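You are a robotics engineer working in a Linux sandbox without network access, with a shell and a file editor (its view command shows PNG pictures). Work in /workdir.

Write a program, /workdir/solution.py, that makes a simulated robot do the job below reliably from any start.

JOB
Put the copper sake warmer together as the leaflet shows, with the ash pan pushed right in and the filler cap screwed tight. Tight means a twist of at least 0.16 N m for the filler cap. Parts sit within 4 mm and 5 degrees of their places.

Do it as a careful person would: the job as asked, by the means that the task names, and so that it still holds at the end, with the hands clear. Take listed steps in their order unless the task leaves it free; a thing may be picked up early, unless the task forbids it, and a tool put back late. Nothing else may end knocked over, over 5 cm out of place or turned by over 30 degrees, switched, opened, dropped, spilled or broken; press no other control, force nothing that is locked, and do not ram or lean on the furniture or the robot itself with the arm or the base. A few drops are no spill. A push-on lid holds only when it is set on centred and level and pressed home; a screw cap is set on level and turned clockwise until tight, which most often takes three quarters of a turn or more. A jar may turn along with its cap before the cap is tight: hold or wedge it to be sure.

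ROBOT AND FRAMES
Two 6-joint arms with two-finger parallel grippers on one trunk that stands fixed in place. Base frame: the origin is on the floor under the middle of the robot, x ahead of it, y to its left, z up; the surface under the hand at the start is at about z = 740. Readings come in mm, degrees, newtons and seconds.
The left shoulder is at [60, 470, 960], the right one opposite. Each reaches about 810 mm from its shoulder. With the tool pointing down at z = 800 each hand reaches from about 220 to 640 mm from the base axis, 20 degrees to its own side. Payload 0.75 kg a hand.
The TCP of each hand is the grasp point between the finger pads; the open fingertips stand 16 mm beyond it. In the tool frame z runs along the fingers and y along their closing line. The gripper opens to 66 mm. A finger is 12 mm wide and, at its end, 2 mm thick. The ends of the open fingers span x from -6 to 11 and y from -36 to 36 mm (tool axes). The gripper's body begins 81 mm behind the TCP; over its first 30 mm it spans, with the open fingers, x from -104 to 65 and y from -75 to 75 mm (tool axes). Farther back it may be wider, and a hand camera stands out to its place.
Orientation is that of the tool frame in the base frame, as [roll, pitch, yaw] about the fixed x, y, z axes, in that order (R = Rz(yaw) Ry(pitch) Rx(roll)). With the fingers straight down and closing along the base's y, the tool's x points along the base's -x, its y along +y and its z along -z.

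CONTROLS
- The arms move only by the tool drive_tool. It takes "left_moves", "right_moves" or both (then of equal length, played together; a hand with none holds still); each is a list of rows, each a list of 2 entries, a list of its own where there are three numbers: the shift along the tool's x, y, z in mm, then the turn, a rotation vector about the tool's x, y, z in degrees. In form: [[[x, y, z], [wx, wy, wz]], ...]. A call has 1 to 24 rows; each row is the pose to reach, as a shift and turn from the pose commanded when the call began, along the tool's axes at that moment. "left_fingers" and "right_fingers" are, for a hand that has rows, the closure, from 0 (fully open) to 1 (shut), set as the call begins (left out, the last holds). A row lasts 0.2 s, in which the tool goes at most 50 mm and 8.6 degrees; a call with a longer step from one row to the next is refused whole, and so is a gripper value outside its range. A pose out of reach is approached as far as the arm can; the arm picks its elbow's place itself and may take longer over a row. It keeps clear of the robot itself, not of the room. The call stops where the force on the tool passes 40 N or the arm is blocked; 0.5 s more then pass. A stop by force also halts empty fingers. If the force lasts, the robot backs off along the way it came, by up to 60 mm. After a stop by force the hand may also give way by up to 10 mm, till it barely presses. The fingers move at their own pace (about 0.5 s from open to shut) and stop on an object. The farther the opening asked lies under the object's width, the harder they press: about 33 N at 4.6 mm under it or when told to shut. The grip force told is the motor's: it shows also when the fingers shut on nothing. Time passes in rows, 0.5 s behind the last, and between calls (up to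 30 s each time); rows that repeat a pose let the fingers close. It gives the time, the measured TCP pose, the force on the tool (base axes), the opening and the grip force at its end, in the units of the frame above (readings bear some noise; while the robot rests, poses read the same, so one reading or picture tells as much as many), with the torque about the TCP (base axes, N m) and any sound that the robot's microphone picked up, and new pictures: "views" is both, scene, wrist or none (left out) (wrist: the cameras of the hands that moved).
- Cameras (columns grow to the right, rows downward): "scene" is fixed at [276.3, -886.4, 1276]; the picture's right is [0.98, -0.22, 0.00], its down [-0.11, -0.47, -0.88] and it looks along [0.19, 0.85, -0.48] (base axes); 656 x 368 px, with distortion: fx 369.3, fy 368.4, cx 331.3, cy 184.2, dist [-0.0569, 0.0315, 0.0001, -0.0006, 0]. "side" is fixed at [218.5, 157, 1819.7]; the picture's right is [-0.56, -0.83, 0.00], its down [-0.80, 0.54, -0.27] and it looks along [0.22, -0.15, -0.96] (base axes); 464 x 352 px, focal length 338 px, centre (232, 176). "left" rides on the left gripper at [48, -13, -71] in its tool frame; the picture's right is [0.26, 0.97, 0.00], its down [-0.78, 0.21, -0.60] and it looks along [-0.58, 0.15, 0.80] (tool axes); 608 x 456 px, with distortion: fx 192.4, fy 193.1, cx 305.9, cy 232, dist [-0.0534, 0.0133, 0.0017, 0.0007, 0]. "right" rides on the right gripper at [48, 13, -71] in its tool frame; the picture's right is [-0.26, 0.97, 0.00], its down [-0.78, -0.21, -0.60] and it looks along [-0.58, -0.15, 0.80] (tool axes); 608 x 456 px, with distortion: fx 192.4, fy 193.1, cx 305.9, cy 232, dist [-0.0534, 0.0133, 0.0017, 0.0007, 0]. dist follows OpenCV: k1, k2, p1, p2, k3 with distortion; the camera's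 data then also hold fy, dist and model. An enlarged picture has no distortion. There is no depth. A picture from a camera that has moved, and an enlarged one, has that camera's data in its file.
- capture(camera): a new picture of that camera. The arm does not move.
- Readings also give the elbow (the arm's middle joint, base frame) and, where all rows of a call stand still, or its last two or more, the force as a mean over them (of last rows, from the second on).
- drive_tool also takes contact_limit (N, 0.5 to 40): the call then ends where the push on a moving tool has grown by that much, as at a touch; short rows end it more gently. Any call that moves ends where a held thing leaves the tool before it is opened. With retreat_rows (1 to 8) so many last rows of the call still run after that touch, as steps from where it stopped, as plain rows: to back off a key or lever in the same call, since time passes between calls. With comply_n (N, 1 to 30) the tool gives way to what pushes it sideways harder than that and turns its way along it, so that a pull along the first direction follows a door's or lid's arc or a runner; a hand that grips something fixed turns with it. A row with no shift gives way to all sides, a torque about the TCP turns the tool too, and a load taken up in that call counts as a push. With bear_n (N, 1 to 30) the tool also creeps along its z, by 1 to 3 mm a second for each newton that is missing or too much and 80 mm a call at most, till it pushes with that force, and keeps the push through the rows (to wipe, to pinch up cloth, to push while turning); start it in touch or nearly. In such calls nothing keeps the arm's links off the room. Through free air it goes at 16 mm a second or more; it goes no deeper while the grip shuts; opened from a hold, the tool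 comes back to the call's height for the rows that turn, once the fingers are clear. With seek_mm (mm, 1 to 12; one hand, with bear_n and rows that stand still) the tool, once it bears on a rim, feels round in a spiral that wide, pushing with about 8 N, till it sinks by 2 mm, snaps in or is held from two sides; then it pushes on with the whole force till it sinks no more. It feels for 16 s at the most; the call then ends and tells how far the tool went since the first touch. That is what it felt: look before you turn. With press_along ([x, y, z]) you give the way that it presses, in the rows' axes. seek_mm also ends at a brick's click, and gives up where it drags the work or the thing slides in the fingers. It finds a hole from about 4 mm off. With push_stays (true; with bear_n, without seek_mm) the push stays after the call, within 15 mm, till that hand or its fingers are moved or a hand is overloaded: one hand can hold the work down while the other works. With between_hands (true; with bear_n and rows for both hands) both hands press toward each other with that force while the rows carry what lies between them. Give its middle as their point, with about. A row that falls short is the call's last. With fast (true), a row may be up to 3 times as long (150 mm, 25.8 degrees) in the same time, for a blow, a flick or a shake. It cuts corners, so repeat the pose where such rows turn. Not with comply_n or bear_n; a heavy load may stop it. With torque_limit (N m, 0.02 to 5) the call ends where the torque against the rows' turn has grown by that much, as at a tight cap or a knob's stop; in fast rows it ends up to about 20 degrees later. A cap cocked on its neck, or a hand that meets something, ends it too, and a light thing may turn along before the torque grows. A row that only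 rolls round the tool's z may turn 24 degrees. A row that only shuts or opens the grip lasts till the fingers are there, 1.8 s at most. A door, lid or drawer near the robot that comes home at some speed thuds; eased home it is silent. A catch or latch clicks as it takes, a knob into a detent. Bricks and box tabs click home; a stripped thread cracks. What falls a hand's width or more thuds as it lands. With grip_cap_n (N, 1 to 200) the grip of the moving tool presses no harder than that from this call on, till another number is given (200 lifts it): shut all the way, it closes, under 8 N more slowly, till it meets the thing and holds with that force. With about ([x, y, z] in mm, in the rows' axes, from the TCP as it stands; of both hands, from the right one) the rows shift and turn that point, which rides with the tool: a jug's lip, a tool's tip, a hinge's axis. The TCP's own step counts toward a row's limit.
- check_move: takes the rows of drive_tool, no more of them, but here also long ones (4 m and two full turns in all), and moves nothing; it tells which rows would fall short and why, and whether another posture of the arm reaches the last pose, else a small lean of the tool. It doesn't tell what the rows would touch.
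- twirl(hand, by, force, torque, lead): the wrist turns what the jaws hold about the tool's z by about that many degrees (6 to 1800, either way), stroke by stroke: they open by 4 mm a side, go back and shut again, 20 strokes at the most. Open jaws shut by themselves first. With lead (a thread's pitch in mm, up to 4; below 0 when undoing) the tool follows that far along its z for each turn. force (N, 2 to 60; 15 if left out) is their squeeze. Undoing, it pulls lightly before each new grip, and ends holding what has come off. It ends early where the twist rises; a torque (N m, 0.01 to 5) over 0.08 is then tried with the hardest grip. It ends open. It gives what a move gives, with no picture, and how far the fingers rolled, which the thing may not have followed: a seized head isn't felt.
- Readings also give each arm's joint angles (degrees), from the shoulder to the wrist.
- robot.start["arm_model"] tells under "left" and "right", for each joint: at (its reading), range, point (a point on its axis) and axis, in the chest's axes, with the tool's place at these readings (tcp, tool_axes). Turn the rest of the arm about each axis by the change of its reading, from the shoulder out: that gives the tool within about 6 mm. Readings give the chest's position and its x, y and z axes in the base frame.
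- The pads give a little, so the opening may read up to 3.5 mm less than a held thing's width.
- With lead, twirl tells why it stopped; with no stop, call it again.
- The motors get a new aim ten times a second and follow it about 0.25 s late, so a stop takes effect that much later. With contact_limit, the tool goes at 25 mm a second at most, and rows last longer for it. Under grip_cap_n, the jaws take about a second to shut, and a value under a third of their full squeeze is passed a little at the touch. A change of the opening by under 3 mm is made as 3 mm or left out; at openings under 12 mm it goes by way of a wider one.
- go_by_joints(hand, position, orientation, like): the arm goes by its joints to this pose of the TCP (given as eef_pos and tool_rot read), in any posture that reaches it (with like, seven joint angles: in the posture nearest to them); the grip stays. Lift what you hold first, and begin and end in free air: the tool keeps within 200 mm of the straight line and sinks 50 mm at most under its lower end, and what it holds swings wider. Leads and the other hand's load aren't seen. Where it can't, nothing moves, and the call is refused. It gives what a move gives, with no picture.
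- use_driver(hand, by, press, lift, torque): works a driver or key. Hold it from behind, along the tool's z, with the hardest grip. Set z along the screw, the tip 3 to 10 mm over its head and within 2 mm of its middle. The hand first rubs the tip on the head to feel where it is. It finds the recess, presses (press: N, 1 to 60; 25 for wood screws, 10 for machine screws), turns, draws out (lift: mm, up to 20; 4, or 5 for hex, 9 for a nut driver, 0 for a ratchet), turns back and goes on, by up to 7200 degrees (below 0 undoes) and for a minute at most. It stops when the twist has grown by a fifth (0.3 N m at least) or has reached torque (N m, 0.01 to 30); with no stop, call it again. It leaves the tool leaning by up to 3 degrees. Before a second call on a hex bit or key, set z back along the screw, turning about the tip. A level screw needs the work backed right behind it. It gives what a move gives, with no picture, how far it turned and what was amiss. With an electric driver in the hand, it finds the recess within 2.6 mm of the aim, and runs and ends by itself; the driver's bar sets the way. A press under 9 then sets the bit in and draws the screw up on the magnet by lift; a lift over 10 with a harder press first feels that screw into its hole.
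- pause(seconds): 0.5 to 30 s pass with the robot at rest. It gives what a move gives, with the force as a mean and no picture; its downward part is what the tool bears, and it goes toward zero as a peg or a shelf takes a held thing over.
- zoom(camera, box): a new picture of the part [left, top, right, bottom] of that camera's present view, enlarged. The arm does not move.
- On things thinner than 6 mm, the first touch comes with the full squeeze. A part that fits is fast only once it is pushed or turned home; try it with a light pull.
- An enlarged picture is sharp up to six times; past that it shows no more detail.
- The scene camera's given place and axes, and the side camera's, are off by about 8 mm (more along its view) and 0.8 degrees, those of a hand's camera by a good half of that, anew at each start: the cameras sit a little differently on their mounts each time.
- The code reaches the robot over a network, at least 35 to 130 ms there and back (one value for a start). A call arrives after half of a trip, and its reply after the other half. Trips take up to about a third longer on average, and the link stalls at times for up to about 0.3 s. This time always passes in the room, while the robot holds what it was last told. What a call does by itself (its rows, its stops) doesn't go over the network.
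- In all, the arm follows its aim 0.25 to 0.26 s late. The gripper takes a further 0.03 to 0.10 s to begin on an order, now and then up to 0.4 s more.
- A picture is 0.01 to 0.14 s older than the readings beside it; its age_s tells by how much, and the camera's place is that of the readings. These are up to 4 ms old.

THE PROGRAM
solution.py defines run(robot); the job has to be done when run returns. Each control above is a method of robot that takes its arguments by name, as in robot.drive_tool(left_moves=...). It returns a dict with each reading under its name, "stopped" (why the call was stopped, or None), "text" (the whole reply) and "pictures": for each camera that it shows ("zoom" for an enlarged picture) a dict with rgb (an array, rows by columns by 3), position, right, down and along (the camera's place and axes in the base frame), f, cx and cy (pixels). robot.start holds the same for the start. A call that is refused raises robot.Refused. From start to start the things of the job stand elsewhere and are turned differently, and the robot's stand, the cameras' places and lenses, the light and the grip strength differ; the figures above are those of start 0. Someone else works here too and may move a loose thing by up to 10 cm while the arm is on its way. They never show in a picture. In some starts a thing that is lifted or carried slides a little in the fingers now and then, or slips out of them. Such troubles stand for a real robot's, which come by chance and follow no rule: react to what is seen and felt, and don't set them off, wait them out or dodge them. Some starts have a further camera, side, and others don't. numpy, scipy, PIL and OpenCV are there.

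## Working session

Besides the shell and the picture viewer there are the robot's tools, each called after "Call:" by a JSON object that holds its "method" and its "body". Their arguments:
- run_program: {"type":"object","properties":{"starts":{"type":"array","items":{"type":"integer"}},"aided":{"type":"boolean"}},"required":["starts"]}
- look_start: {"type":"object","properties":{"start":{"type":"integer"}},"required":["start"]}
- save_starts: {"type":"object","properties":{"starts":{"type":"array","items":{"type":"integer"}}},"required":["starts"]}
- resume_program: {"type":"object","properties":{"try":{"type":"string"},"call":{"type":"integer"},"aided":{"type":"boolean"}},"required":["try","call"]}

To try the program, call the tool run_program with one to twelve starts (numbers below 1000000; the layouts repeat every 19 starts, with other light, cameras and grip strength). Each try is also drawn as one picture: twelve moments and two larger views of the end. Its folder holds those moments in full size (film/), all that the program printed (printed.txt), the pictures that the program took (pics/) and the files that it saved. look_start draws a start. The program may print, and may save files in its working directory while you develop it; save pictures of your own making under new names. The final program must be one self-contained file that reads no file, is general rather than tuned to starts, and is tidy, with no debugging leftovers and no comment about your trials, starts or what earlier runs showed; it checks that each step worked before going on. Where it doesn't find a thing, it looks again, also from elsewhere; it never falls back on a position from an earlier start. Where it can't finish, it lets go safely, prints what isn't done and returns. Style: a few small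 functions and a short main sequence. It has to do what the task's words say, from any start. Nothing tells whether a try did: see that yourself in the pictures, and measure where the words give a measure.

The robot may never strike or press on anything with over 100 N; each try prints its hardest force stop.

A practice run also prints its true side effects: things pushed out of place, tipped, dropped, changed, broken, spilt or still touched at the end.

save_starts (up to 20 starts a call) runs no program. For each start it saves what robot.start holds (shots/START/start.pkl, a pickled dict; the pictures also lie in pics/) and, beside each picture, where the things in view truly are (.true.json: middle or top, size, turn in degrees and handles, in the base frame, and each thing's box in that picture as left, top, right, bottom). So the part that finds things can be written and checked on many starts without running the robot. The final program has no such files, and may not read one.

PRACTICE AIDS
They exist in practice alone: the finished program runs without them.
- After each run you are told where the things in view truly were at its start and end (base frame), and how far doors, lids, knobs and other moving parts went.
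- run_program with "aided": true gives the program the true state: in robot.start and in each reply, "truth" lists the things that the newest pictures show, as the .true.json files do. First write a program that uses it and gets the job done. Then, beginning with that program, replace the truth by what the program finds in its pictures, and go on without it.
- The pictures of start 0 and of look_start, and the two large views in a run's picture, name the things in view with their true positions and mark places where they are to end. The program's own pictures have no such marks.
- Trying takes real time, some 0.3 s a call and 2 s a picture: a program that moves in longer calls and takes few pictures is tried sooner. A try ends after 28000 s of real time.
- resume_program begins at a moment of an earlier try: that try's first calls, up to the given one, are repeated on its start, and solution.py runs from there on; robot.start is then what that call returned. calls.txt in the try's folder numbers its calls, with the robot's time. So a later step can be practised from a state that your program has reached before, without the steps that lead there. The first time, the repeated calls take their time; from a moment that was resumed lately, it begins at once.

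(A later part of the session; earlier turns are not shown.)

```bash
cd /workdir; cat src/g_hands.py src/h_body.py
```

```text
# ---------------------------------------------------------------- handling

PINCH = np.array([2.2, 0, 11])
STAND = (186, 855)  # x and z of the front edge of the robot's stand, with a margin


def grasp_pose(hold, tilt):
    banked = pose(hold.point, UP * hold.heading) @ pose(turn=(hold.bank, 0, 0))
    return banked @ tool_pose(-hold.deeper * UP, 0, tilt) @ pose(-PINCH)


def comfort(scene, arm, T, opening, part, hover, leeway=0):
    """How well the hand can stand at T, and hover off it; minus infinity out of reach or against something."""
    back = T @ pose(-35 * UP)
    slack = min(arm.slack(T), arm.slack(back), arm.slack(pose(hover) @ T)) - 8 + leeway
    bend, askew = arm.posture(T)
    if slack < 0 or bend < 0.17 or abs(arm.swivel(T)) > 150:
        return -np.inf
    if any(arm.posture(raised(T, height))[1] > 150 for height in range(0, 250, 50)):
        return -np.inf
    points = np.vstack([apply(place, hand_points(opening)) for place in (T, back)])
    robot = [np.maximum(*(points[:, ::2] - STAND).T), norm((points - arm.shoulder)[:, :2], axis=1) - 140]
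    others = [other.clearance(points) for other in scene.known() if other is not part]
    room = np.min([points[:, 2] - TABLE] + robot + others, 0) + leeway
    strain = np.exp(-room.clip(0) / 5).sum() + 3 * np.exp(-slack / 20) + askew / 60 + abs(tilt_of(T) - 15) / 30
    return -strain - 3 * np.exp(-bend / 0.15) if room.min() > 0 else -np.inf


def grasps(part, tilts):
    return [(hold, grasp_pose(hold, tilt)) for hold in part.holds for tilt in tilts if tilt in hold.tilts]


def choose_grasp(scene, arm, part, goals, hover, tilts):
    """The grasp that suits both where the part stands and one of the goals."""
    def options():
        for hold, G in grasps(part, tilts):
            here, grasp = best((comfort(scene, arm, part.world @ turn @ G, hold.opening, part, 45 * UP), turn @ G)
                               for turn in part.turns)
            if here > -np.inf:
                there = max(comfort(scene, arm, goal @ G, hold.opening, part, hover) for goal in goals)
                yield here + there + RANDOM.normal(0, scene.whim), (hold, grasp)
    return best(options())


def astray(thing, T, way=UP):
    """How far the corners of a thing lie from their places at T, mainly across the way."""
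    miss = apply(T, thing.shape.corners[:16]) - apply(thing.world, thing.shape.corners[:16])
    return norm(miss - 0.7 * np.outer(miss @ way, way), axis=1).max()


def bring(thing, T, within=np.inf, way=UP, tries=4, speed=60):
    """Moves what an arm carries to T, and corrects till the readings agree."""
    for _ in range(tries):
        thing.carrier.move(T @ inv(thing.T), speed)
        if astray(thing, T, way) < within:
            return


def take(scene, arm, part, hold, grasp):
    """Closes the fingers on a part, looking at it on the way there."""
    arm.grip(hold.opening)
    above = (TOP if part is scene.body else part.height) - hold.point[2]
    before = grasp @ pose(-UP * min(36, (above + 13) / -grasp[2, 2]))
    arm.travel(raised(part.world @ before, 40), SAFE)
    scene.look(arm, part, np.vstack([part.corners, around(arm.world[:3, 3], 30)]), 2, 0.5)
    for _ in range(3):
        bring(arm.fingers, part.world @ before)
        scene.look(arm, part, around(apply(part.world @ grasp, PINCH), 45), 0.3, 0.45)
        if astray(arm.fingers, part.world @ before, arm.world[:3, 2]) < 3:
            break
    bring(arm.fingers, part.world @ grasp, 1.5, tries=3, speed=40)
    if norm(twist(arm.fingers.world, part.world @ grasp)[:3]) > 6:
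        raise Setback(f"the hand does not get to the {part.name}")
    arm.grip(0)
    if not -4.2 < arm.opening - hold.width < 4:
        raise Setback(f"the fingers missed the {part.name}")


def let_go(arm, opening):
    arm.move(arm.world)
    arm.grip(opening)
    arm.move(arm.within_reach(raised(arm.world @ pose(-35 * UP), 10)), 60)


def seize(scene, arm, part, goals, hover, tilts):
    ease, choice = choose_grasp(scene, arm, part, goals, hover, tilts)
    if ease == -np.inf:
        raise Missing(part, "is out of reach")
    part.hold, grasp = choice
    scene.clear_for(arm)
    take(scene, arm, part, part.hold, grasp)
    if part.carrier is None:
        part.origin = part.world
    part.put(part.world, (1.5, 1.5, 1.5, 2, 2, 0.01), arm)


def pick_up(scene, arm, part, goals, hover, tilts):
    seize(scene, arm, part, goals, hover, tilts)
    arm.move(arm.within_reach(raised(arm.world, 60)), 60)
    scene.look(arm, part, part.corners)


def choose_goal(scene, part, goals, hover):
    """The goal that suits the grasp as it has turned out."""
    return best((comfort(scene, part.carrier, goal @ inv(part.T), part.hold.opening, part, hover, 5), goal)
                for goal in goals)


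def carry(scene, part, goals, hover):
    """Brings a held part to hover off the goal that suits its arm best, and gives that goal."""
    scene.clear_for(part.carrier)
    _, goal = choose_goal(scene, part, goals, hover)
    tallest = max(other.corners[:, 2].max() for other in scene.known() if other is not part)
    part.carrier.travel(pose(hover) @ goal @ inv(part.T), tallest + part.hold.point[2] + 30)
    return goal


def handy(scene, part, T):
    """Whether the arm that is to fit the part can well take it at T."""
    leeway = 0 if part.lying is None else -8
    return any(comfort(scene, part.arm, T @ turn @ G, hold.opening, part, 45 * UP, leeway) > -8
               for hold, G in grasps(part, part.tilts) for turn in part.turns)


def free_spots(scene, part, lane):
    """Places on the table outside the lane, in easy reach of the arm that is to fit the part, each with its turns."""
    others = [(lane, 45)] + [(other.corners, 28) for other in scene.known() if other is not part]

    def free(points):
        x, y = points.T[:2]
        return (x.min() > STAND[0] + 15 and min(scene.ends) + 10 < y.min() and y.max() < max(scene.ends) - 10
                and all(min(outside(other, points), outside(points, other)) > room for other, room in others))

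    grid = [np.array((x, y, TABLE)) for x in range(260, 620, 20) for y in range(-700, 700, 20)]
    grid = [spot for spot in grid if 320 < norm((spot - part.arm.shoulder)[:2]) < 540 and outside(lane, spot) > 70]
    tried = []
    for spot in sorted(grid, key=lambda spot: norm(spot - part.world[:3, 3])):
        if len(tried) < 25 and all(norm(spot - other) > 35 for other in tried):
            goals = [pose(spot, UP * yaw) for yaw in range(0, 360, 15)]
            goals = [goal for goal in goals if free(apply(goal, part.shape.corners))]
            tried += [spot] * bool(goals)
            goals = [goal for goal in goals if handy(scene, part, goal if part.period else goals[0])]
            if goals:
                yield goals


def put_down(scene, part, goals):
    arm, goal = part.carrier, carry(scene, part, goals, 25 * UP)
    scene.look(arm, part, part.corners)
    bring(part, goal, speed=40)
    part.stand(part.world, 2)
    let_go(arm, part.hold.opening)
    scene.look(arm, part, around(goal[:3, 3], part.radius + 20))


def set_aside(scene, part, lane):
    """Moves a part to a free spot outside the lane, if a hand can take it."""
    for goals in free_spots(scene, part, lane):
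        ease, arm = best((choose_grasp(scene, arm, part, goals, 25 * UP, STEEP_TILTS)[0], arm) for arm in scene.arms)
        if ease > -np.inf:
            pick_up(scene, arm, part, goals, 25 * UP, STEEP_TILTS)
            return put_down(scene, part, goals)


def pan_lane(T):
    """The body at T with the room that the ash pan needs before it."""
    return apply(T, [(-125, 70, 0), (180, 70, 0), (180, -70, 0), (-35, -230, 0), (-125, -230, 0)])


def stand_up(scene, part):
    """Stands a fallen part up where it lies, or at a better spot if no grasp suits both ends there."""
    turns = [pose(turn=UP * yaw) @ inv(part.lying) for yaw in range(0, 360, 15)]
    free_hands(scene)
    if choose_grasp(scene, part.arm, part, [part.world @ turn for turn in turns], 25 * UP, part.tilts)[0] == -np.inf:
        set_aside(scene, part, pan_lane(scene.body.world))
    pick_up(scene, part.arm, part, [part.world @ turn for turn in turns], 25 * UP, part.tilts)
    part.rise()
    part.hold = part.hold._replace(point=UP * part.height / 2)
    part.put(part.world, (2, 2, 2, 3, 3, 0.01), part.arm)
    put_down(scene, part, [part.origin @ turn for turn in part.turns])


def fetch(scene, part, host, place, hover):
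    """Brings a part to hover off its place in the host, by way of a nearer spot if no grasp suits both ends."""
    if part.lying is not None:
        stand_up(scene, part)
    goals = [host.world @ place @ turn for turn in part.turns]
    if part.carrier is not part.arm or choose_goal(scene, part, goals, hover)[0] == -np.inf:
        free_hands(scene)
        if choose_grasp(scene, part.arm, part, goals, hover, part.tilts)[0] == -np.inf and not part.foot:
            set_aside(scene, part, pan_lane(scene.body.world))
        pick_up(scene, part.arm, part, goals, hover, part.tilts)
    return inv(host.world) @ carry(scene, part, [host.world @ place @ turn for turn in part.turns], hover)


def free_hands(scene):
    """Stands whatever the hands hold back where it was taken from."""
    for part in [arm.load for arm in scene.arms if arm.load]:
        put_down(scene, part, [part.origin])


# ---------------------------------------------------------------- drawing the body within reach

def workplace(T):
    """The nearest pose of the body at which both arms reach all its openings."""
    return pose((np.clip(T[0, 3], 462, 475), np.clip(T[1, 3], 3, 28), TABLE), UP * np.clip(heading(T[:, 0]), -118, -108))


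def remoteness(T):
    ends = [(-125, 0, 0), (125, 0, 0)]
    return norm(apply(T, ends) - apply(workplace(T), ends), axis=1).mean()


def slid(T, point, shift):
    """Where the body comes to when one of its points is pulled straight by shift."""
    for _ in range(5):
        lever = T[:3, :3] @ point * [1, 1, 0]
        turn = np.degrees(np.cross(lever, shift / 5) / (135 ** 2 + lever @ lever))
        T = pose(T[:3, 3] + lever + shift / 5, turn) @ pose(-T[:3, 3] - lever) @ T
    return T


def swept(body, hold, shift):
    """The table that a pull and the ash pan after it need."""
    way = [apply(slid(body.world, hold.point, shift * share), body.shape.corners) for share in (0, 0.5, 1)]
    return np.vstack(way + [pan_lane(workplace(body.world))])


def in_the_way(scene, lane):
    """The loose parts in a lane. The wide, low ones need more room for the hand that is to take them."""
    return [part for part in scene.parts[1:] if part.carrier is None and not part.foot
            and outside(lane, part.corners) < (45 if part in (scene.pan, scene.cover) else 12)]


def pulls(scene):
    """Ways to take the body by a wall and pull it, each with its merit."""
    body = scene.body
    for arm, hold, share, aside in itertools.product(scene.arms, body.holds, (1.1, 1, 0.7, 0.4), (-30, 0, 30)):
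        shift = share * (apply(workplace(body.world), hold.point) - apply(body.world, hold.point)) + [0, aside, 0]
        end = slid(body.world, hold.point, shift)
        ease, grasp = best((sum(comfort(scene, arm, T @ G, hold.opening, body, 35 * UP) for T in (body.world, end)), G)
                           for G in (grasp_pose(hold, tilt) for tilt in TILTS))
        clutter = sum(part.height for part in in_the_way(scene, swept(body, hold, shift)))
        yield 3 * (ease + RANDOM.normal(0, scene.whim)) - remoteness(end) - 0.2 * clutter, (arm, hold, grasp, shift)


def overlook(scene, arm):
    """Looks at the whole body from above."""
    scene.clear_for(arm)
    arm.travel(tool_pose(apply(scene.body.world, (0, -70, 280)), -30 * np.sign(arm.shoulder[1]), 15), SAFE)
    scene.look(arm, scene.body, scene.body.corners, enough=0.55)


def pull(scene, arm, hold, grasp, shift):
    """Pulls the body by a wall, with a lift that keeps it from tipping."""
    body = scene.body
    scene.clear_for(arm)
    take(scene, arm, body, hold, grasp)
    start = body.world
    for share in (0.5, 1):
        end = slid(start, hold.point, shift * share)
        arm.move(end @ grasp, 50, force=6.5 * unit(shift) + 7 * UP)
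    body.stand(pose(arm.world[:3, 3] - (end @ grasp)[:3, 3]) @ end, 10)
    let_go(arm, hold.opening)
    overlook(scene, arm)


def draw_near(scene, within):
    """Clears the table before the body and pulls the body there, as its openings lie beyond the arms' reach."""
    grill = scene.grill
    for _ in range(5):
        merit, choice = best(pulls(scene)) if remoteness(scene.body.world) > within else (-np.inf, None)
        if merit == -np.inf:
            return
        free_hands(scene)
        arm, hold, grasp, shift = choice
        lane = swept(scene.body, hold, shift)
        for part in in_the_way(scene, lane):
            set_aside(scene, part, lane)
        if grill.carrier is None and not handy(scene, grill, grill.world):
            set_aside(scene, grill, lane)  # the body would bar the low hand that has to take it by a leg
        pull(scene, arm, hold, grasp, shift)
```

```bash
cd /workdir; cat src/a_geometry.py src/b_shapes.py src/c_vision.py
```

```text
"""Puts the copper sake warmer together with two soft arms and their hand cameras.

Lengths are in mm and angles in degrees. A pose is a 4 x 4 matrix; a twist is a shift and a
rotation vector. Every part is known by its edges. One Kalman filter holds the poses of the parts
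together with the errors of the arms' readings, and each picture corrects both.
"""
import itertools
from collections import namedtuple
from functools import partial

import cv2
import numpy as np
from numpy.linalg import inv, norm, solve
from scipy.spatial import ConvexHull
from scipy.spatial.transform import Rotation

TABLE = 740.0
UP = np.array([0.0, 0.0, 1.0])
TILTS, STEEP_TILTS = range(0, 50, 5), range(0, 70, 5)
RANDOM = np.random.default_rng(0)


class Setback(Exception):
    """Something did not go as it should."""


class Missing(Setback):
    """A part has to be looked for anew."""

    def __init__(self, part, reason="is not where it was"):
        super().__init__(f"the {part.name} {reason}")
        self.part = part


# ---------------------------------------------------------------- geometry

def pose(shift=(0, 0, 0), turn=(0, 0, 0)):
    T = np.eye(4)
    T[:3, :3] = cv2.Rodrigues(np.radians(np.array(turn, float)))[0]
    T[:3, 3] = shift
    return T


def rotvec(T):
    return Rotation.from_matrix(T[:3, :3]).as_rotvec(degrees=True)


def apply(T, points):
    return np.asarray(points, float) @ T[:3, :3].T + T[:3, 3]


def unit(v):
    return v / (norm(v, axis=-1, keepdims=True) + 1e-9)


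def heading(v):
    return np.degrees(np.arctan2(v[1], v[0]))


def tilt_of(T):
    return np.degrees(np.arccos(-T[2, 2].clip(-1, 1)))


def nudge(d):
    return pose(d[:3], d[3:])


def gap(A, B):
    """The twist from A to B, in the axes of A."""
    D = inv(A) @ B
    return np.r_[D[:3, 3], rotvec(D)]


def twist(A, B):
    """The twist from A to B, in base axes."""
    return np.r_[B[:3, 3] - A[:3, 3], rotvec(B @ inv(A))]


def twisted(T, d):
    out = pose(turn=d[3:]) @ T
    out[:3, 3] = T[:3, 3] + d[:3]
    return out


def raised(T, height):
    return pose(UP * height) @ T


def adjoint(T):
    """Maps a twist in the frame T to the same motion in the frame above it."""
    R = T[:3, :3]
    return np.block([[R, np.radians(np.cross(T[:3, 3], R.T).T)], [0 * R, R]])


def around(point, reach):
    return point + reach * np.vstack([np.eye(3), -np.eye(3)])


def outside(outline, points):
    """How far the nearest of some points lies outside the convex outline of others, seen from above."""
    hull = cv2.convexHull(outline[:, :2].astype(np.float32))
    return -max(cv2.pointPolygonTest(hull, point[:2], True) for point in np.atleast_2d(points).astype(float).tolist())


def best(scored):
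    """The pair of a score and a choice with the highest score."""
    return max(scored, key=lambda pair: pair[0], default=(-np.inf, None))


# ---------------------------------------------------------------- shapes

class Shape:
    """Edge points with their steps along the edge, round rods, and convex solids that hide things."""

    def __init__(self, step=2.5):
        self.step, self.solids = step, []
        self.edges, self.rods, self.corners = np.zeros((0, 6)), np.zeros((0, 8)), np.zeros((0, 3))

    def line(self, *points, r=0, taper=0):
        for a, b in zip(np.array(points, float), np.array(points[1:], float)):
            n = int(norm(b - a) / self.step) + 1
            gone = (np.arange(n)[:, None] + 0.5) / n * (b - a)
            along = np.c_[a + gone, np.tile((b - a) / n, (n, 1))]
            if r:
                self.rods = np.vstack([self.rods, np.c_[along, r + taper * norm(gone, axis=1), np.full(n, taper)]])
            else:
                self.edges = np.vstack([self.edges, along])
        return self

    def ring(self, r, z, x=0, y=0):
        a = np.linspace(0, 2 * np.pi, max(12, int(2 * np.pi * r / self.step)), endpoint=False)
        c, s = r * np.cos(a), r * np.sin(a)
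        self.edges = np.vstack([self.edges, np.c_[x + c, y + s, z + 0 * a, -s * a[1], c * a[1], 0 * a]])
        return self

    def rect(self, x0, x1, y0, y1, z, r=0):
        return self.line((x0, y0, z), (x1, y0, z), (x1, y1, z), (x0, y1, z), (x0, y0, z), r=r)

    def panel(self, x0, x1, y, z0, z1):
        return self.line((x0, y, z0), (x1, y, z0), (x1, y, z1), (x0, y, z1), (x0, y, z0))

    def solid(self, points):
        self.corners = np.vstack([self.corners, points])
        self.solids.append(np.unique(ConvexHull(points).equations.round(4), axis=0))
        return self

    def block(self, x0, x1, y0, y1, z0, z1):
        return self.solid(list(itertools.product((x0, x1), (y0, y1), (z0, z1))))

    def box(self, x0, x1, y0, y1, z0, z1, foot=True):
        for x, y in itertools.product((x0, x1), (y0, y1)):
            self.line((x, y, z0), (x, y, z1))
        if foot:
            self.rect(x0, x1, y0, y1, z0)
        return self.rect(x0, x1, y0, y1, z1).block(x0, x1, y0, y1, z0, z1)

    def rounded(self, x0, x1, y0, y1, z0, z1, r):
        x0, x1, y0, y1, z0, z1 = x0 + r, x1 - r, y0 + r, y1 - r, z0 + r, z1 - r
        for x, y in itertools.product((x0, x1), (y0, y1)):
            self.line((x, y, z0), (x, y, z1), r=r)
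        self.rect(x0, x1, y0, y1, z0, r).rect(x0, x1, y0, y1, z1, r)
        return self.solid(np.vstack([around(corner, r) for corner in itertools.product((x0, x1), (y0, y1), (z0, z1))]))

    def drum(self, r, z0, z1, x=0, y=0, taper=0):
        self.line((x, y, z0), (x, y, z1), r=r, taper=taper)
        a, ends = np.arange(20) * np.pi / 10, ((r, z0), (r + taper * (z1 - z0), z1))
        return self.solid(np.vstack([np.c_[x + r * np.cos(a), y + r * np.sin(a), z + 0 * a] for r, z in ends]))

    def stress(self, feature):
        """Adds the edges of a small feature so often that it counts beside the long ones."""
        self.edges, self.rods = np.vstack([self.edges] + [feature.edges] * 4), np.vstack([self.rods] + [feature.rods] * 4)
        return self

    def moved(self, T):
        """A copy of a convex shape at the pose T."""
        shape = Shape().solid(apply(T, self.corners))
        shape.edges, shape.rods = (np.c_[apply(T, rows[:, :3]), rows[:, 3:6] @ T[:3, :3].T, rows[:, 6:]]
                                   for rows in (self.edges, self.rods))
        return shape

    def outline(self, eye):
        """The edge points, with the rods' sides as they are seen from eye."""
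        points, steps, r, taper = np.hsplit(self.rods, [3, 6, 7])
        aside, rise = np.cross(unit(steps), eye - points), (unit(steps) * (eye - points)).sum(1, keepdims=True)
        lean = np.clip((r + taper * rise) / norm(aside, axis=1, keepdims=True), -1, 1)
        sides = [lean * np.cross(unit(aside), unit(steps)) + side * np.sqrt(1 - lean ** 2) * unit(aside) for side in (1, -1)]
        flare = taper * norm(steps, axis=1, keepdims=True)
        return np.vstack([self.edges] + [np.c_[points + r * out, steps + flare * out] for out in sides])

    def distance(self, points):
        return np.min([(points @ planes[:, :3].T + planes[:, 3]).max(1) for planes in self.solids], 0)

    def hides(self, points, eye, margin):
        hidden = np.zeros(len(points), bool)
        for planes in self.solids:
            a = points @ planes[:, :3].T + planes[:, 3] - margin
            b = planes[:, :3] @ eye + planes[:, 3] - margin
            t = a / (a - b + 1e-12)
            enter = np.where(a > 0, np.where(b > 0, 2, t), 0).max(1)
            hidden |= enter < np.where((b > 0) & (a <= 0), t, 1).min(1)
        return hidden


FIRE_HOLE, NECK, BATH, TOP = -72.0, 165.5, 52.1, 126.0
LEGS = list(itertools.product((-22, 22), (-50.1, 50.1)))
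WELLS, PROBE_HOLE = ((-33, 23.7), (33, 23.7)), (36, -37.3)


def body_shape():
    shape = Shape(4).box(-125.2, 125.2, -70, 70, 0, TOP, foot=False).rect(-12.2, 116.6, -61.9, 61.9, TOP)
    shape.ring(28.7, TOP, FIRE_HOLE).panel(-107.8, -36.3, -70, 11.4, 38.7)
    shape.panel(17, 87.1, -70, 49.3, 85.3).panel(19.3, 84.8, -70, 51.6, 83)
    for x, y in LEGS:
        shape.ring(3.4, TOP, FIRE_HOLE + x, y)
    shape.drum(10.5, TOP, 137, NECK).ring(9.4, 138.2, NECK).drum(15, 121, TOP, NECK).ring(15, TOP, NECK)
    return shape.block(125, NECK + 13, -12, 12, 70, 121)


def pan_shape():
    shape = Shape().rect(-32.1, 32.1, -19.2, 70.6, 24.6).panel(-31.8, 31.8, 77.3, 0, 24.6)
    for x, z in itertools.product((-35.4, 35.4), (0, 24.6)):
        shape.line((x, -22.6, z), (x, 74, z))
    plan = ((35.4, -22.6), (35.4, 74), (31.8, 77.3))
    shape.solid([(side * x, y, z) for side in (-1, 1) for x, y in plan for z in (0, 24.6)])
    return shape.box(-40, 40, -25.4, -22.6, 0, 30.8).rounded(-8, 8, -70, -25.4, 0, 24.1, 2.9)


def pot_shape():
    return Shape().drum(28, 1, 75.5).ring(28, 75.5).ring(23.3, 76).ring(28, 1)


def briquette_shape():
    return Shape().drum(22.1, 0, 45.7).ring(22.1, 45.7).ring(22.1, 0).ring(2.8, 45.7)


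def grill_shape():
    shape = Shape().box(-27, 27, -56, 56, 54, 64).rect(-22, 22, -45.1, 45.1, 64)
    for x, y in LEGS:
        shape.drum(2.85, 0.5, 54, x, y).ring(2.4, 0.5, x, y)
    return shape


def cover_shape(seated=False):
    """The rim of the seated cover is copper on copper and does not show."""
    shape = (Shape.block if seated else Shape.box)(Shape(), -68.8, 68.8, -66.9, 66.9, 7.6, 10)
    shape.rounded(-44, -1.2, -35.9, -22.3, 10, 33.3, 2.5).ring(24.8, 10, *WELLS[0]).ring(24.8, 10, *WELLS[1])
    return shape.stress(Shape().ring(3, 10, *PROBE_HOLE))


def beaker_shape():
    return Shape().drum(24, 1.5, 115.7).ring(24, 115.7).ring(21, 116).ring(24, 1.5)


def lid_shape():
    return Shape(2).drum(25, 7, 11).ring(25, 7).ring(25, 11).ring(23, 13).drum(7, 13, 27).ring(7, 13).ring(6, 29)


def thermometer_shape():
    shape = Shape(2).drum(18, 70, 83).ring(17.8, 70).ring(18, 83).ring(15.8, 84).drum(2.45, 4, 70)
    return shape.stress(Shape().drum(0.6, 0, 4, taper=0.46)).block(-0.5, 0.5, -0.5, 0.5, 0, 4)


def cap_shape():
    return Shape(2).drum(15.9, 1, 17).ring(15.9, 1).ring(15.9, 17).ring(13.9, 19)


def finger_shape(opening):
    shape = Shape(1.5)
    for side in (-1, 1):
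        def at(x, y, z):
            return x, side * (opening / 2 + y), z
        shape.line(at(-15.9, 3.5, -24.6), at(-2.8, 0, 16.4), at(7.3, 0, 16.4), at(16.1, 3.1, -24.6))
        shape.line(at(7.3, 1.1, 16.4), at(16.4, 17.3, -24.6))
        section = ((7.2, 16.3, 0.1, 1), (-2.7, 16.3, 0.1, 1), (19, -39, 4.4, 22.5), (-20, -39, 4.9, 22.5))
        shape.solid([at(x, y, z) for x, z, inner, outer in section for y in (inner, outer)])
        shape.solid([at(x, y, z) for x in (-25, 25) for y in (6, 32) for z in (-85, -42)])
    return shape.block(-30, 30, -75, 75, -125, -81)


def hand_points(opening):
    """Points on the outside of the fingers, the gripper's body, the camera and the wrist."""
    fingers = [(2 + x * (5 + 0.27 * back), side * (opening / 2 + y * (1 + 0.4 * back)), 16 - back)
               for back, x, y, side in itertools.product(range(0, 90, 11), (-1, 1), (0, 1), (-1, 1))]
    return np.array([*fingers, *itertools.product((-30, -10, 10, 30), range(-77, 78, 22), (-79, -103, -125)),
                     *itertools.product((48, 68), (-25, 0, 25), (-68, -95)),
                     *itertools.product(range(-106, -40, 15), range(-30, 31, 15), (-92, -118)),
                     *itertools.product((-35, 35), (-35, 0, 35), range(-210, -140, 30))])


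# ---------------------------------------------------------------- pictures

class View:
    """An undistorted picture, with the arm's reading at that moment."""

    def __init__(self, picture, arm):
        self.rgb, self.f, self.centre = picture["rgb"], picture["f"], np.array([picture["cx"], picture["cy"]])
        self.size = np.array(self.rgb.shape[1::-1])
        self.tone = cv2.GaussianBlur(np.log(self.rgb.astype(np.float32) + 25), (0, 0), 0.8)
        self.arm, self.reading, self.fields = arm, arm.latest, {}
        self.T = arm.camera.world

    def pixels(self, points):
        return points[..., :2] / np.maximum(points[..., 2:], 1) * self.f + self.centre

    def contains(self, points):
        pixels = self.pixels(points)
        return (points[..., 2] > 15) & (pixels > 3).all(-1) & (pixels < self.size - 4).all(-1)

    def shows(self, points):
        """Whether points of the base frame lie in the picture, short of the fingers."""
        points = apply(inv(self.T), points)
        return self.contains(points) & (points[..., 1] < -0.1 * points[..., 2])

    def field(self, blur):
        if blur not in self.fields:
            self.fields[blur] = edge_field(self.tone, blur)
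        return self.fields[blur]

    def linearise(self, edges, T):
        """The pixels of edge points, the normals and weights there, and the pixels' change with a twist of T."""
        points = apply(T, edges[:, :3])
        slope = np.concatenate([np.tile(np.eye(2), (len(points), 1, 1)), -points[:, :2, None] / points[:, 2:, None]], 2)
        slope = slope * self.f / points[:, 2:, None] @ T[:3, :3]
        tangents = (slope @ edges[:, 3:, None])[..., 0]
        change = np.concatenate([slope, np.radians(np.cross(edges[:, None, :3], slope))], 2)
        return self.pixels(points), unit(tangents[:, ::-1] * [1, -1]), np.minimum(1, norm(tangents, axis=1) / 5), change


def sample(image, pixels):
    return cv2.remap(image, pixels.astype(np.float32), None, cv2.INTER_LINEAR, borderMode=cv2.BORDER_REPLICATE)


def doubled(normals):
    """Directions with their angle doubled, so that opposite ones count alike."""
    return np.stack([normals[..., 0] ** 2 - normals[..., 1] ** 2, 2 * normals[..., 0] * normals[..., 1]], -1)


def edge_field(tone, blur):
    smooth = cv2.GaussianBlur(tone, (0, 0), blur)
    gradient = np.stack([cv2.Sobel(smooth, -1, 1, 0), cv2.Sobel(smooth, -1, 0, 1)], -1) / 8
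    return doubled(gradient).sum(2) / ((gradient ** 2).sum((2, 3))[..., None] + 0.0015 / blur ** 1.5)


def visible(view, shape, T, screens):
    """The edge points of a shape at T, in the camera's frame, that none of the screens hides."""
    eye = inv(T)[:3, 3]
    edges = shape.outline(eye)
    edges = edges[view.contains(apply(T, edges[:, :3]))]
    edges = edges[~shape.hides(edges[:, :3], eye, -0.15)]
    for screen, back in screens:
        edges = edges[~screen.hides(apply(back @ T, edges[:, :3]), back[:3, 3], 1.5)]
    return edges


def guesses(view, edges, T, spread, count):
    """Twists of T, drawn from the covariance spread, at which the edges lie best on the picture's."""
    pixels, normals, weights, change = view.linearise(edges[::len(edges) // 150 + 1], T)
    scatter = np.linalg.cholesky(spread + 1e-9 * np.eye(6))
    change = change @ scatter
    blurred = np.sqrt((change ** 2).sum((1, 2)).mean())
    leaders = np.zeros((1, 6))
    for width in (1.2, 0.4, 0.15):
        drawn = np.vstack([leaders, np.resize(leaders, (1500, 6)) + RANDOM.normal(0, width, (1500, 6))])
        field = view.field(int(np.clip(blurred * width / 7, 1, 4)))
        found = sample(field, pixels + (drawn @ change.reshape(-1, 6).T).reshape(len(drawn), -1, 2))
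        merit = np.einsum("ijk,jk->i", found, doubled(normals) * weights[:, None]) / weights.sum() - 0.002 * (drawn ** 2).sum(1)
        leaders = drawn[np.argsort(-merit)[:300]]
        across = leaders @ np.einsum("ij,ijk->ki", normals, change)
        kept = [0]
        for k in range(len(leaders)):
            if len(kept) < 15 and abs(across[kept] - across[k]).mean(1).min() > 2:
                kept.append(k)
        leaders = leaders[kept]
    return leaders[:count] @ scatter.T


def edge_peaks(view, pixels, normals, reach):
    """Places and strengths of the picture's edges along each normal."""
    steps = np.arange(-reach - 2, reach + 3)[:, None] * normals[:, None] + pixels[:, None]
    aside = normals[:, None, ::-1] * [1, -1]
    left, right = (sum(sample(view.tone, steps + side * k * aside) for k in (0.7, 2.3)) / 2 for side in (-1, 1))
    slope = norm((left + right)[:, 2:] - (left + right)[:, :-2], axis=2) / 4
    slant = norm(left - right, axis=2)[:, 2:-2] / 3
    a, b, c = slope[:, :-2], slope[:, 1:-1], slope[:, 2:]
    peak = (b >= a) & (b > c)
    places = np.arange(-reach, reach + 1) + peak * 0.5 * (a - c) / np.minimum(a - 2 * b + c, -1e-9)
    return places, peak * b ** 2 / (b ** 2 + 0.02 ** 2 + 5 * slant ** 2)


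def fit(view, edges, T, prior, spread, scales):
    """Pulls the edges onto the picture's. Gives the pose, the share that matches, and the information won."""
    stiffness = inv(spread + 1e-9 * np.eye(6))
    fine = max(0.7, 0.25 * view.f / np.median(apply(T, edges[:, :3])[:, 2]))
    for scale in np.array(scales) * fine:
        pixels, normals, weights, change = view.linearise(edges, T)
        places, strengths = edge_peaks(view, pixels, normals, int(2.5 * scale) + 2)
        J, d, pull = np.einsum("ij,ijk->ik", normals, change), np.zeros(6), stiffness @ gap(T, prior)
        for _ in range(4):
            miss = places - (J @ d)[:, None]
            near = strengths * np.exp(-0.5 * (miss / scale) ** 2)
            weighted = J.T * weights / (near.sum(1) + 0.25) / (3 * scale ** 2)
            information = weighted * near.sum(1) @ J
            d = solve(stiffness + information, pull + weighted @ (near * places).sum(1))
        T = T @ nudge(d)
    matched = (strengths * np.exp(-0.5 * (miss / (1.4 * fine)) ** 2)).max(1)
    facing = weights[:, None] * (1.1 + doubled(normals) @ unit(np.array([[1, 0], [1, 1], [0, 1], [-1, 1]])).T)
    facing = np.c_[facing, 2.2 * weights[:, None] - facing]
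    return T, (np.average(matched, weights=weights) + (matched @ facing / facing.sum(0)).min()) / 2, information


def best_fit(view, shape, prior, spread, screens, least=25):
    """The best of several fits round the prior, or None if too few of the shape's edge points are in view."""
    edges = visible(view, shape, prior, screens)
    if len(edges) < least:
        return None
    scales = np.minimum((3, 2, 1.3, 1), 1 + np.sqrt(np.trace(spread[:3, :3])) / 2)
    fits = [fit(view, edges, prior @ nudge(d), prior, spread, scales) for d in guesses(view, edges, prior, spread, 4)]
    stiffness = inv(spread + 1e-9 * np.eye(6))
    T = max(fits, key=lambda f: f[1] - 0.002 * gap(prior, f[0]) @ stiffness @ gap(prior, f[0]))[0]
    edges = visible(view, shape, T, screens)
    return fit(view, edges, T, prior, spread, (1.3, 1, 1)) if len(edges) >= least else None


def top_view(views, height, corner, size, blur):
    """The views' edges laid onto a level plane, in cells of 2 mm."""
    x, y = np.meshgrid(*(corner[k] + 2.0 * np.arange(size[k]) for k in (0, 1)))
    grid = np.stack([x, y, 0 * x + height], -1)
    total, count = 0, 0
    for view in views:
        points = apply(inv(view.T), grid)
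        weight = view.shows(grid) * np.minimum(1, view.f / 0.7 / np.maximum(points[..., 2], 1)) ** 2
        total = total + weight[..., None] * edge_field(sample(view.tone, view.pixels(points)), blur)
        count = count + weight[..., None]
    return (total / (count + 0.5)).astype(np.float32)


def table_ends(views, taken):
    """The y of the first long edge on either side of some points on the table."""
    strength, y = -top_view(views, TABLE, (260, -900), (170, 900), 3)[..., 0].mean(1).clip(None, 0), np.arange(-900, 900, 2)
    sides = y < taken[:, 1].min() - 50, y > taken[:, 1].max() + 50
    return [min(y[side & (strength >= 0.6 * strength[side].max())], key=abs) for side in sides]


def spots(views, part, corner, size, blur=1):
    """Poses on the table where the part's top edges show in the views, the best first."""
    field = top_view(views, TABLE + part.foot + part.level, corner, size, blur)
    edges = part.plan
    half = int(norm(edges[:, :2], axis=1).max() / 2) + 2
    yaws = np.arange(0, part.period, 120 * blur / half) if part.period else [0]
    merit, turn = np.full(field.shape[:2], -1.0), np.zeros(field.shape[:2])
    for yaw in yaws:
        R = pose(turn=UP * yaw)[:2, :2]
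        columns, rows = (edges[:, :2] @ R.T / 2 + half).round().astype(int).T
        kernel = np.zeros((2 * half + 1, 2 * half + 1, 2), np.float32)
        np.add.at(kernel, (rows, columns), -doubled(unit(edges[:, 3:])[:, :2] @ R.T) / len(edges))
        score = sum(cv2.filter2D(field[..., k], -1, kernel[..., k], borderType=cv2.BORDER_CONSTANT) for k in (0, 1))
        turn[score > merit] = yaw
        merit = np.maximum(merit, score)
    rows, columns = np.nonzero(merit == cv2.dilate(merit, np.ones((9, 9))))
    order = np.argsort(-merit[rows, columns])[:25]
    return [(merit[r, c], pose((corner[0] + 2 * c, corner[1] + 2 * r, TABLE + part.foot), UP * turn[r, c]))
            for r, c in zip(rows[order], columns[order])]
```

```bash
cd /workdir; cat src/d_belief.py src/e_arm.py
```

```text
# ---------------------------------------------------------------- what is where

Hold = namedtuple("Hold", "point heading width opening tilts bank deeper", defaults=[STEEP_TILTS, 0, 0])


class Belief:
    """A Kalman filter over the errors of all its members."""

    def __init__(self):
        self.P, self.members = np.zeros((0, 0)), []

    def join(self, member, doubt):
        member.span = slice(len(self.P), len(self.P) + len(doubt))
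        self.members.append(member)
        self.P = np.pad(self.P, (0, len(doubt)))
        self.forget(member.span, doubt)

    def forget(self, span, doubt, keep=0.0):
        self.P[span] *= keep
        self.P[:, span] *= keep
        self.P[span, span] += (1 - keep ** 2) * np.diag(np.square(doubt, dtype=float))

    def learn(self, G, d, information, flaws):
        """Takes in a fit that moved a pose by the twist d. G: how the pose depends on the errors.

        flaws is the covariance of what even a sharp picture may be off by.
        """
        spread = G @ self.P @ G.T + 1e-9 * np.eye(6)
        gain = self.P @ G.T @ inv(np.eye(6) + information @ (spread + flaws))
        correction = gain @ (inv(spread) + information) @ d
        self.P = self.P - gain @ information @ G @ self.P
        self.P = (self.P + self.P.T) / 2
        for member in self.members:
            member.correct(correction[member.span])


class Thing:
    """A rigid thing with a pose in the frame of what carries it, or in the base frame."""

    def __init__(self, belief, shape, carrier=None, T=pose(), doubt=(0,) * 6):
        self.belief, self.shape, self.carrier, self.T = belief, shape, carrier, T
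        belief.join(self, doubt)

    @property
    def world(self):
        return self.T if self.carrier is None else self.carrier.world @ self.T

    def influence(self):
        """How the thing moves in the base frame with each error of the filter."""
        G = np.zeros((6, len(self.belief.P))) if self.carrier is None else self.carrier.influence()
        G[:, self.span] += adjoint(self.world)
        return G

    def correct(self, d):
        self.T = self.T @ nudge(d)

    def put(self, world, doubt, carrier=None):
        self.carrier, self.T = carrier, world if carrier is None else inv(carrier.world) @ world
        self.belief.forget(self.span, doubt)


class Part(Thing):
    """A part, which the given arm is to fit with its fingers at one of the tilts.

    level: height of the top edges; period: the turn after which it looks the same, 0 if round;
    foot: how high it stands over the table.
    """

    def __init__(self, name, arm, shape, level, holds, period=0, foot=0, tilts=TILTS):
        super().__init__(arm.belief, shape)
        self.name, self.arm, self.foot, self.seated = name, arm, foot, shape
        self.found, self.hold, self.origin = False, None, None
        self.upright = shape, level, holds, period, tilts
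        self.describe(*self.upright)

    def describe(self, shape, level, holds, period, tilts, lying=None):
        self.shape, self.level, self.holds, self.period, self.tilts, self.lying = shape, level, holds, period, tilts, lying
        self.plan = shape.edges[abs(shape.edges[:, 2] - level) < 3.5]
        self.turns = [pose(turn=UP * yaw) for yaw in range(0, 360, period or 15)]
        self.radius, self.height = norm(shape.corners[:, :2], axis=1).max(), shape.corners[:, 2].max()

    def topple(self):
        """Takes a tall round part as lying on its side, with its top toward x. Fingers that lean back can right it."""
        self.rise()
        half, r, hold = self.height / 2, self.radius, self.holds[0]
        lying = pose((-half, 0, r), (0, 90, 0))
        holds = [Hold(UP * r, way, hold.width, hold.opening, range(least, 50), bank, 4)
                 for way, least in ((0, -50), (180, 0)) for bank in range(-30, 31, 15)]
        self.describe(self.shape.moved(lying), r, holds, 360, range(-50, -20, 5), lying)
        self.plan = Shape().rect(-half, half, -r, r, r).rect(-half, half, -r / 2, r / 2, r).edges

    def rise(self):
        """Takes a fallen part by its upright description again."""
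        if self.lying is not None:
            self.T = self.T @ self.lying
            self.describe(*self.upright)

    @property
    def corners(self):
        return apply(self.world, self.shape.corners)

    def clearance(self, points):
        """How far points of the base frame keep off the part and the room under it."""
        return self.shape.distance(np.maximum(apply(inv(self.world), points), (-np.inf, -np.inf, self.level - 2)))

    def loosen(self, doubt):
        """Allows for a small move: on the table a slide, elsewhere also a lean."""
        free = 0.02 if self.carrier is None else 1
        spread = doubt * np.array([1, 1, free, free, free, bool(self.period) * min(1, 60 / self.radius)])
        self.belief.P[self.span, self.span] += np.diag(spread ** 2)

    def stand(self, world, doubt):
        """Says that the part stands on the table at about this pose."""
        upright = pose((*world[:2, 3], TABLE + self.foot), UP * heading(world[:, 0]))
        loose = 2 if self.foot else 0.1
        self.put(upright, (doubt, doubt, 2 * loose, loose, loose, min(doubt, 6) if self.period else 0.01))


# ---------------------------------------------------------------- arms

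def tool_pose(point, yaw, tilt):
    """The fingers at point, leaning by tilt toward the heading yaw, the camera behind them."""
    return pose(point, UP * yaw) @ pose(turn=(0, 180 - tilt, 0))


def camera_pose(picture):
    T = pose(picture["position"])
    T[:3, :3] = Rotation.from_matrix(np.c_[picture["right"], picture["down"], picture["along"]]).as_matrix()
    return T


class Arm:
    """An arm whose readings are off by errors of its joints, their sag, its stand, and a passing rest."""
    STEADY = (1.5, 1.5, 1.5, 3, 2.5, 3) + (0.1, 0.1, 0.3, 0.3) + (5, 5, 5, 1, 1, 0.01)
    PASSING = (0.7, 0.7, 0.7, 0.15, 0.15, 0.15)
    MOUNT = (3, 3, 6, 0.6, 0.6, 0.6)
    FRICTION = np.array([0.12, 0.3, 0.45, 0.12, 0.15, 0.12])
    GIVE = np.degrees(np.degrees(0.001 / np.array([43, 265, 227, 78, 37, 10])))
    FLEX = np.array([0.4, 0.4, 0.4, 0.03, 0.03, 0.03])
    GAIN, TRUST = 20, 1.5

    def __init__(self, robot, belief, name):
        self.robot, self.belief, self.name = robot, belief, name
        model, picture = robot.start["arm_model"][name], robot.start["pictures"][name]
        joints = np.array(model["point"] + [model["tcp"]])[[1, 3, 5, 7]]
        self.shoulder = joints[0] + robot.start["chest position"]
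        self.upper, self.fore, self.hand = norm(np.diff(joints, axis=0), axis=1)
        self.errors, self.reading, self.pressing = np.zeros(22), None, 0
        belief.join(self, self.STEADY + self.PASSING)
        self.note(robot.start)
        self.command, self.mount = self.reading, inv(self.reading) @ camera_pose(picture)
        self.lens = picture["f"], np.array([picture["cx"], picture["cy"]])
        self.picture_size, self.drawn = np.array(picture["rgb"].shape[1::-1]), self.opening
        self.camera = Thing(belief, None, self, self.mount, self.MOUNT)
        self.fingers = Thing(belief, finger_shape(self.opening), self, pose(), (1, 1, 1.5, 0.3, 0.3, 0.3))

    def note(self, reply):
        reading = pose(reply[self.name + "_eef_pos"])
        reading[:3, :3] = Rotation.from_euler("xyz", reply[self.name + "_tool_rot"], degrees=True).as_matrix()
        roll, self.wrist = -np.sign(self.shoulder[1]) * np.array(reply[self.name + "_joint angles"])[[4, 6]]
        self.latest, self.opening = (reading, roll), reply[self.name + "_width"]
        self.recall(*self.latest)

    def recall(self, reading, roll):
        """Takes a tool pose and a forearm roll as the present ones; the passing errors fade with the way gone."""
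        way = 0 if self.reading is None else norm(twist(self.reading, reading) * [1, 1, 1, 3, 3, 3])
        keep = np.exp(-way / 120)
        self.belief.forget(slice(self.span.stop - 6, self.span.stop), self.PASSING, keep)
        self.errors[-6:] *= keep
        self.reading, self.roll = reading, roll

    def limbs(self, T):
        """The elbow, which is up, the wrist, and the axis across the arm."""
        wrist = T[:3, 3] - self.hand * T[:3, 2]
        reach, out = norm(wrist - self.shoulder), unit(wrist - self.shoulder)
        across = unit(np.cross(UP, out))
        ahead = (self.upper ** 2 - self.fore ** 2 + reach ** 2) / 2 / reach
        rise = np.sqrt(max(self.upper ** 2 - ahead ** 2, 400))
        return self.shoulder + ahead * out + rise * np.cross(out, across), wrist, across

    def posture(self, T):
        """The sine of the wrist's least bend on the way down to T, and the last joint's angle there."""
        elbow, wrist, across = self.limbs(T)
        axis = np.cross(unit(wrist - elbow), T[:3, 2])
        return norm(axis - min(0, axis @ across) * across), np.degrees(np.arccos(unit(axis) @ T[:3, 1]))

    def swivel(self, T):
        """How far the hand at T is turned out of the arm's plane, seen from above."""
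        return (heading(T[:, 1]) - heading(T[:3, 3] - self.shoulder) + 90) % 360 - 180

    def neutral(self):
        """The hand high over its present place, hanging in the arm's plane."""
        point = np.maximum(self.reading[:3, 3], (-np.inf, -np.inf, 1030))
        return self.within_reach(tool_pose(point, heading(point - self.shoulder), 10))

    def jacobian(self, T):
        """The tool's twist for one degree of each joint."""
        elbow, wrist, across = self.limbs(T)
        forearm = unit(wrist - elbow)
        hinge, now = np.cross(forearm, T[:3, 2]), pose(turn=forearm * self.roll)[:3, :3] @ across
        axes = np.array([UP, across, across, forearm, unit(hinge * np.sign(hinge @ now) + 0.05 * now), T[:3, 2]])
        points = np.array([self.shoulder, self.shoulder, elbow, wrist, wrist, wrist])
        return np.vstack([np.radians(np.cross(axes, T[:3, 3] - points)).T, axes.T])

    def error_model(self, reading):
        J = self.jacobian(reading)
        return np.c_[J, (J * J[2])[:, 1:5], adjoint(pose(self.shoulder - reading[:3, 3])), np.eye(6)]

    @property
    def world(self):
        return twisted(self.reading, self.error_model(self.reading) @ self.errors)

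    @property
    def load(self):
        return next((part for part in self.belief.members if isinstance(part, Part) and part.carrier is self), None)

    def grips(self, part):
        return self.opening > part.hold.width - 4.5

    def influence(self):
        G = np.zeros((6, len(self.belief.P)))
        G[:, self.span] = adjoint(pose(self.world[:3, 3])) @ self.error_model(self.reading)
        return G

    def correct(self, d):
        self.errors += d

    def as_read(self, T):
        """What the arm will read when it truly stands at T."""
        guess = twisted(T, -self.error_model(T) @ self.errors)
        return twisted(T, -self.error_model(guess) @ self.errors)

    def slack(self, T):
        """How much farther the arm could stretch from the pose T."""
        wrist = T[:3, 3] - self.hand * T[:3, 2] - self.shoulder
        return min(self.upper + self.fore - 6 - norm(wrist), norm(wrist[:2]) - 170)

    def within_reach(self, T):
        """The pose, drawn toward the shoulder as far as need be."""
        inward = pose(2 * unit((self.shoulder - T[:3, 3]) * [1, 1, 0]))
        while self.slack(T) < 0 and norm((T[:3, 3] - self.shoulder)[:2]) > 400:
            T = inward @ T
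        return T

    def call(self, control, **arguments):
        reply = getattr(self.robot, control)(**arguments)
        for arm in self.belief.members:
            if isinstance(arm, Arm):
                arm.note(reply)
                if reply["stopped"]:
                    arm.command, arm.pressing = arm.reading, 0
        if abs(self.opening - self.drawn) > 0.3:
            self.fingers.shape, self.drawn = finger_shape(self.opening), self.opening
        return reply

    def send(self, poses, **options):
        rows = []
        for before, T in zip([self.command] + poses, poses):
            way = twist(before, T)
            steps = int(max(norm(way[:3]) / 48, norm(way[3:]) / 8.3)) + 1
            rows += [gap(self.command, twisted(before, way * (k + 1) / steps)) for k in range(steps)]
        self.command = poses[-1]
        return self.call("drive_tool", **{self.name + "_moves": np.reshape(rows, (-1, 2, 3)).tolist()}, **options)

    def move(self, goal, speed=130, force=None):
        """Goes straight to a true pose. Without a force to exert, it has to get there."""
        start, way = self.world, twist(self.world, goal)
        legs = int(max(norm(way[:3]), 5.5 * norm(way[3:])) / (3.3 * speed)) + 1
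        for leg in range(legs):
            aim = twisted(start, way * (leg + 1) / legs)
            stopped = self.glide(aim, speed, force)
            if self.load and not self.grips(self.load):
                raise Missing(self.load)
            if force is None and (stopped or norm(twist(self.world, aim)[:3]) > 30):
                raise Setback(f"the {self.name} arm does not get through")

    def glide(self, goal, speed, force):
        """One call's way. Each joint's aim leads it by its friction, and by the force to exert."""
        start, way = self.reading, twist(self.reading, self.as_read(goal))
        share = np.linspace(0, 1, min(21, int(max(norm(way[:3]), 5.5 * norm(way[3:])) / speed * 5 + 3)))
        path = [twisted(start, way * s) for s in share - 0.5 * np.sin(2 * np.pi * share) / (2 * np.pi)]
        lead, aims, turned = solve(self.jacobian(start), twist(start, self.command)), [], 0
        for before, T in zip(path, path[1:]):
            J = self.jacobian(T)
            step, friction = solve(J, twist(before, T)), self.FRICTION + [0, 0.056 * abs(J[2, 1]), 0, 0, 0, 0]
            lead, turned = np.clip(lead + self.GAIN * step, -friction, friction), turned + step
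            aims.append(twisted(T, J @ (lead if force is None else lead + self.GIVE * (force @ J[:3]))))
        if self.pressing or force is not None:
            pressing, passing = 0 if force is None else norm(force), slice(self.span.stop - 6, self.span.stop)
            self.belief.P[passing, passing] += np.diag(self.FLEX * (4 + abs(pressing - self.pressing))) ** 2
            self.pressing = pressing
        stopped = self.send(aims + aims[-1:])["stopped"]
        if force is None and not stopped:
            J = self.jacobian(self.reading)
            seen = np.clip(solve(J, twist(self.reading, self.command)), -friction, friction)
            trust = np.minimum(1, abs(turned) / self.TRUST)
            self.command = twisted(self.reading, J @ (seen + trust * (lead - seen)))
        return stopped

    def unwind(self):
        """Takes a wrist that has turned over back to its usual posture, high over the table."""
        T = self.neutral()
        orientation = Rotation.from_matrix(T[:3, :3]).as_euler("xyz", degrees=True).tolist()
        self.call("go_by_joints", hand=self.name, position=T[:3, 3].tolist(), orientation=orientation,
                  like=self.robot.start[self.name + "_joint angles"])
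        self.command = self.reading

    def spin(self, angle, step=12, **options):
        """Turns the last joint alone, clockwise as seen from behind the fingers."""
        turns = [*np.linspace(0, angle, int(abs(angle) / step) + 2)[1:].tolist(), float(angle)]
        self.command = self.command @ pose(turn=UP * angle)
        return self.call("drive_tool", **{self.name + "_moves": [[[0, 0, 0], [0, 0, turn]] for turn in turns]}, **options)

    def travel(self, goal, height):
        """Goes to a pose by way of the given height; a slanting hand goes higher, to keep its wrist bent."""
        height = max(height, 680 + 7 * max(tilt_of(self.world), tilt_of(goal)))
        for T in (self.world, goal):
            if abs(self.swivel(T) - self.swivel(self.world)) > 150:
                self.move(self.neutral())
            if T[2, 3] < height - 15:
                self.move(self.within_reach(raised(T, height - T[2, 3])))
        self.move(self.within_reach(goal))

    def grip(self, opening):
        self.send([self.command] * 4, **{self.name + "_fingers": float(np.clip(1 - opening / 66, 0, 1))})

    def view(self, points=None):
        """A picture enlarged onto some points of the base frame, or of all that lies before the fingers."""
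        f, centre = self.lens
        middle, width = centre - [0, 0.42 * f], 2.1 * f
        if points is not None:
            seen = apply(inv(self.camera.world), points)
            pixels = np.clip(seen[:, :2] / np.maximum(seen[:, 2:], 20) * f + centre, 0, 2 * centre)
            middle = (pixels.min(0) + pixels.max(0)) / 2
            width = np.clip((np.ptp(pixels, axis=0) * [1, 4 / 3]).max() + 30, 100, 1.9 * centre[0])
        half = width * np.array([0.5, 0.375])
        middle = np.clip(middle, half, np.maximum(half, self.picture_size - half))
        box = [int(edge) for edge in np.r_[middle - half, middle + half]]
        picture = self.robot.zoom(camera=self.name, box=box)["pictures"]["zoom"]
        self.latest = camera_pose(picture) @ inv(self.mount), self.roll
        self.recall(*self.latest)
        return View(picture, self)
```

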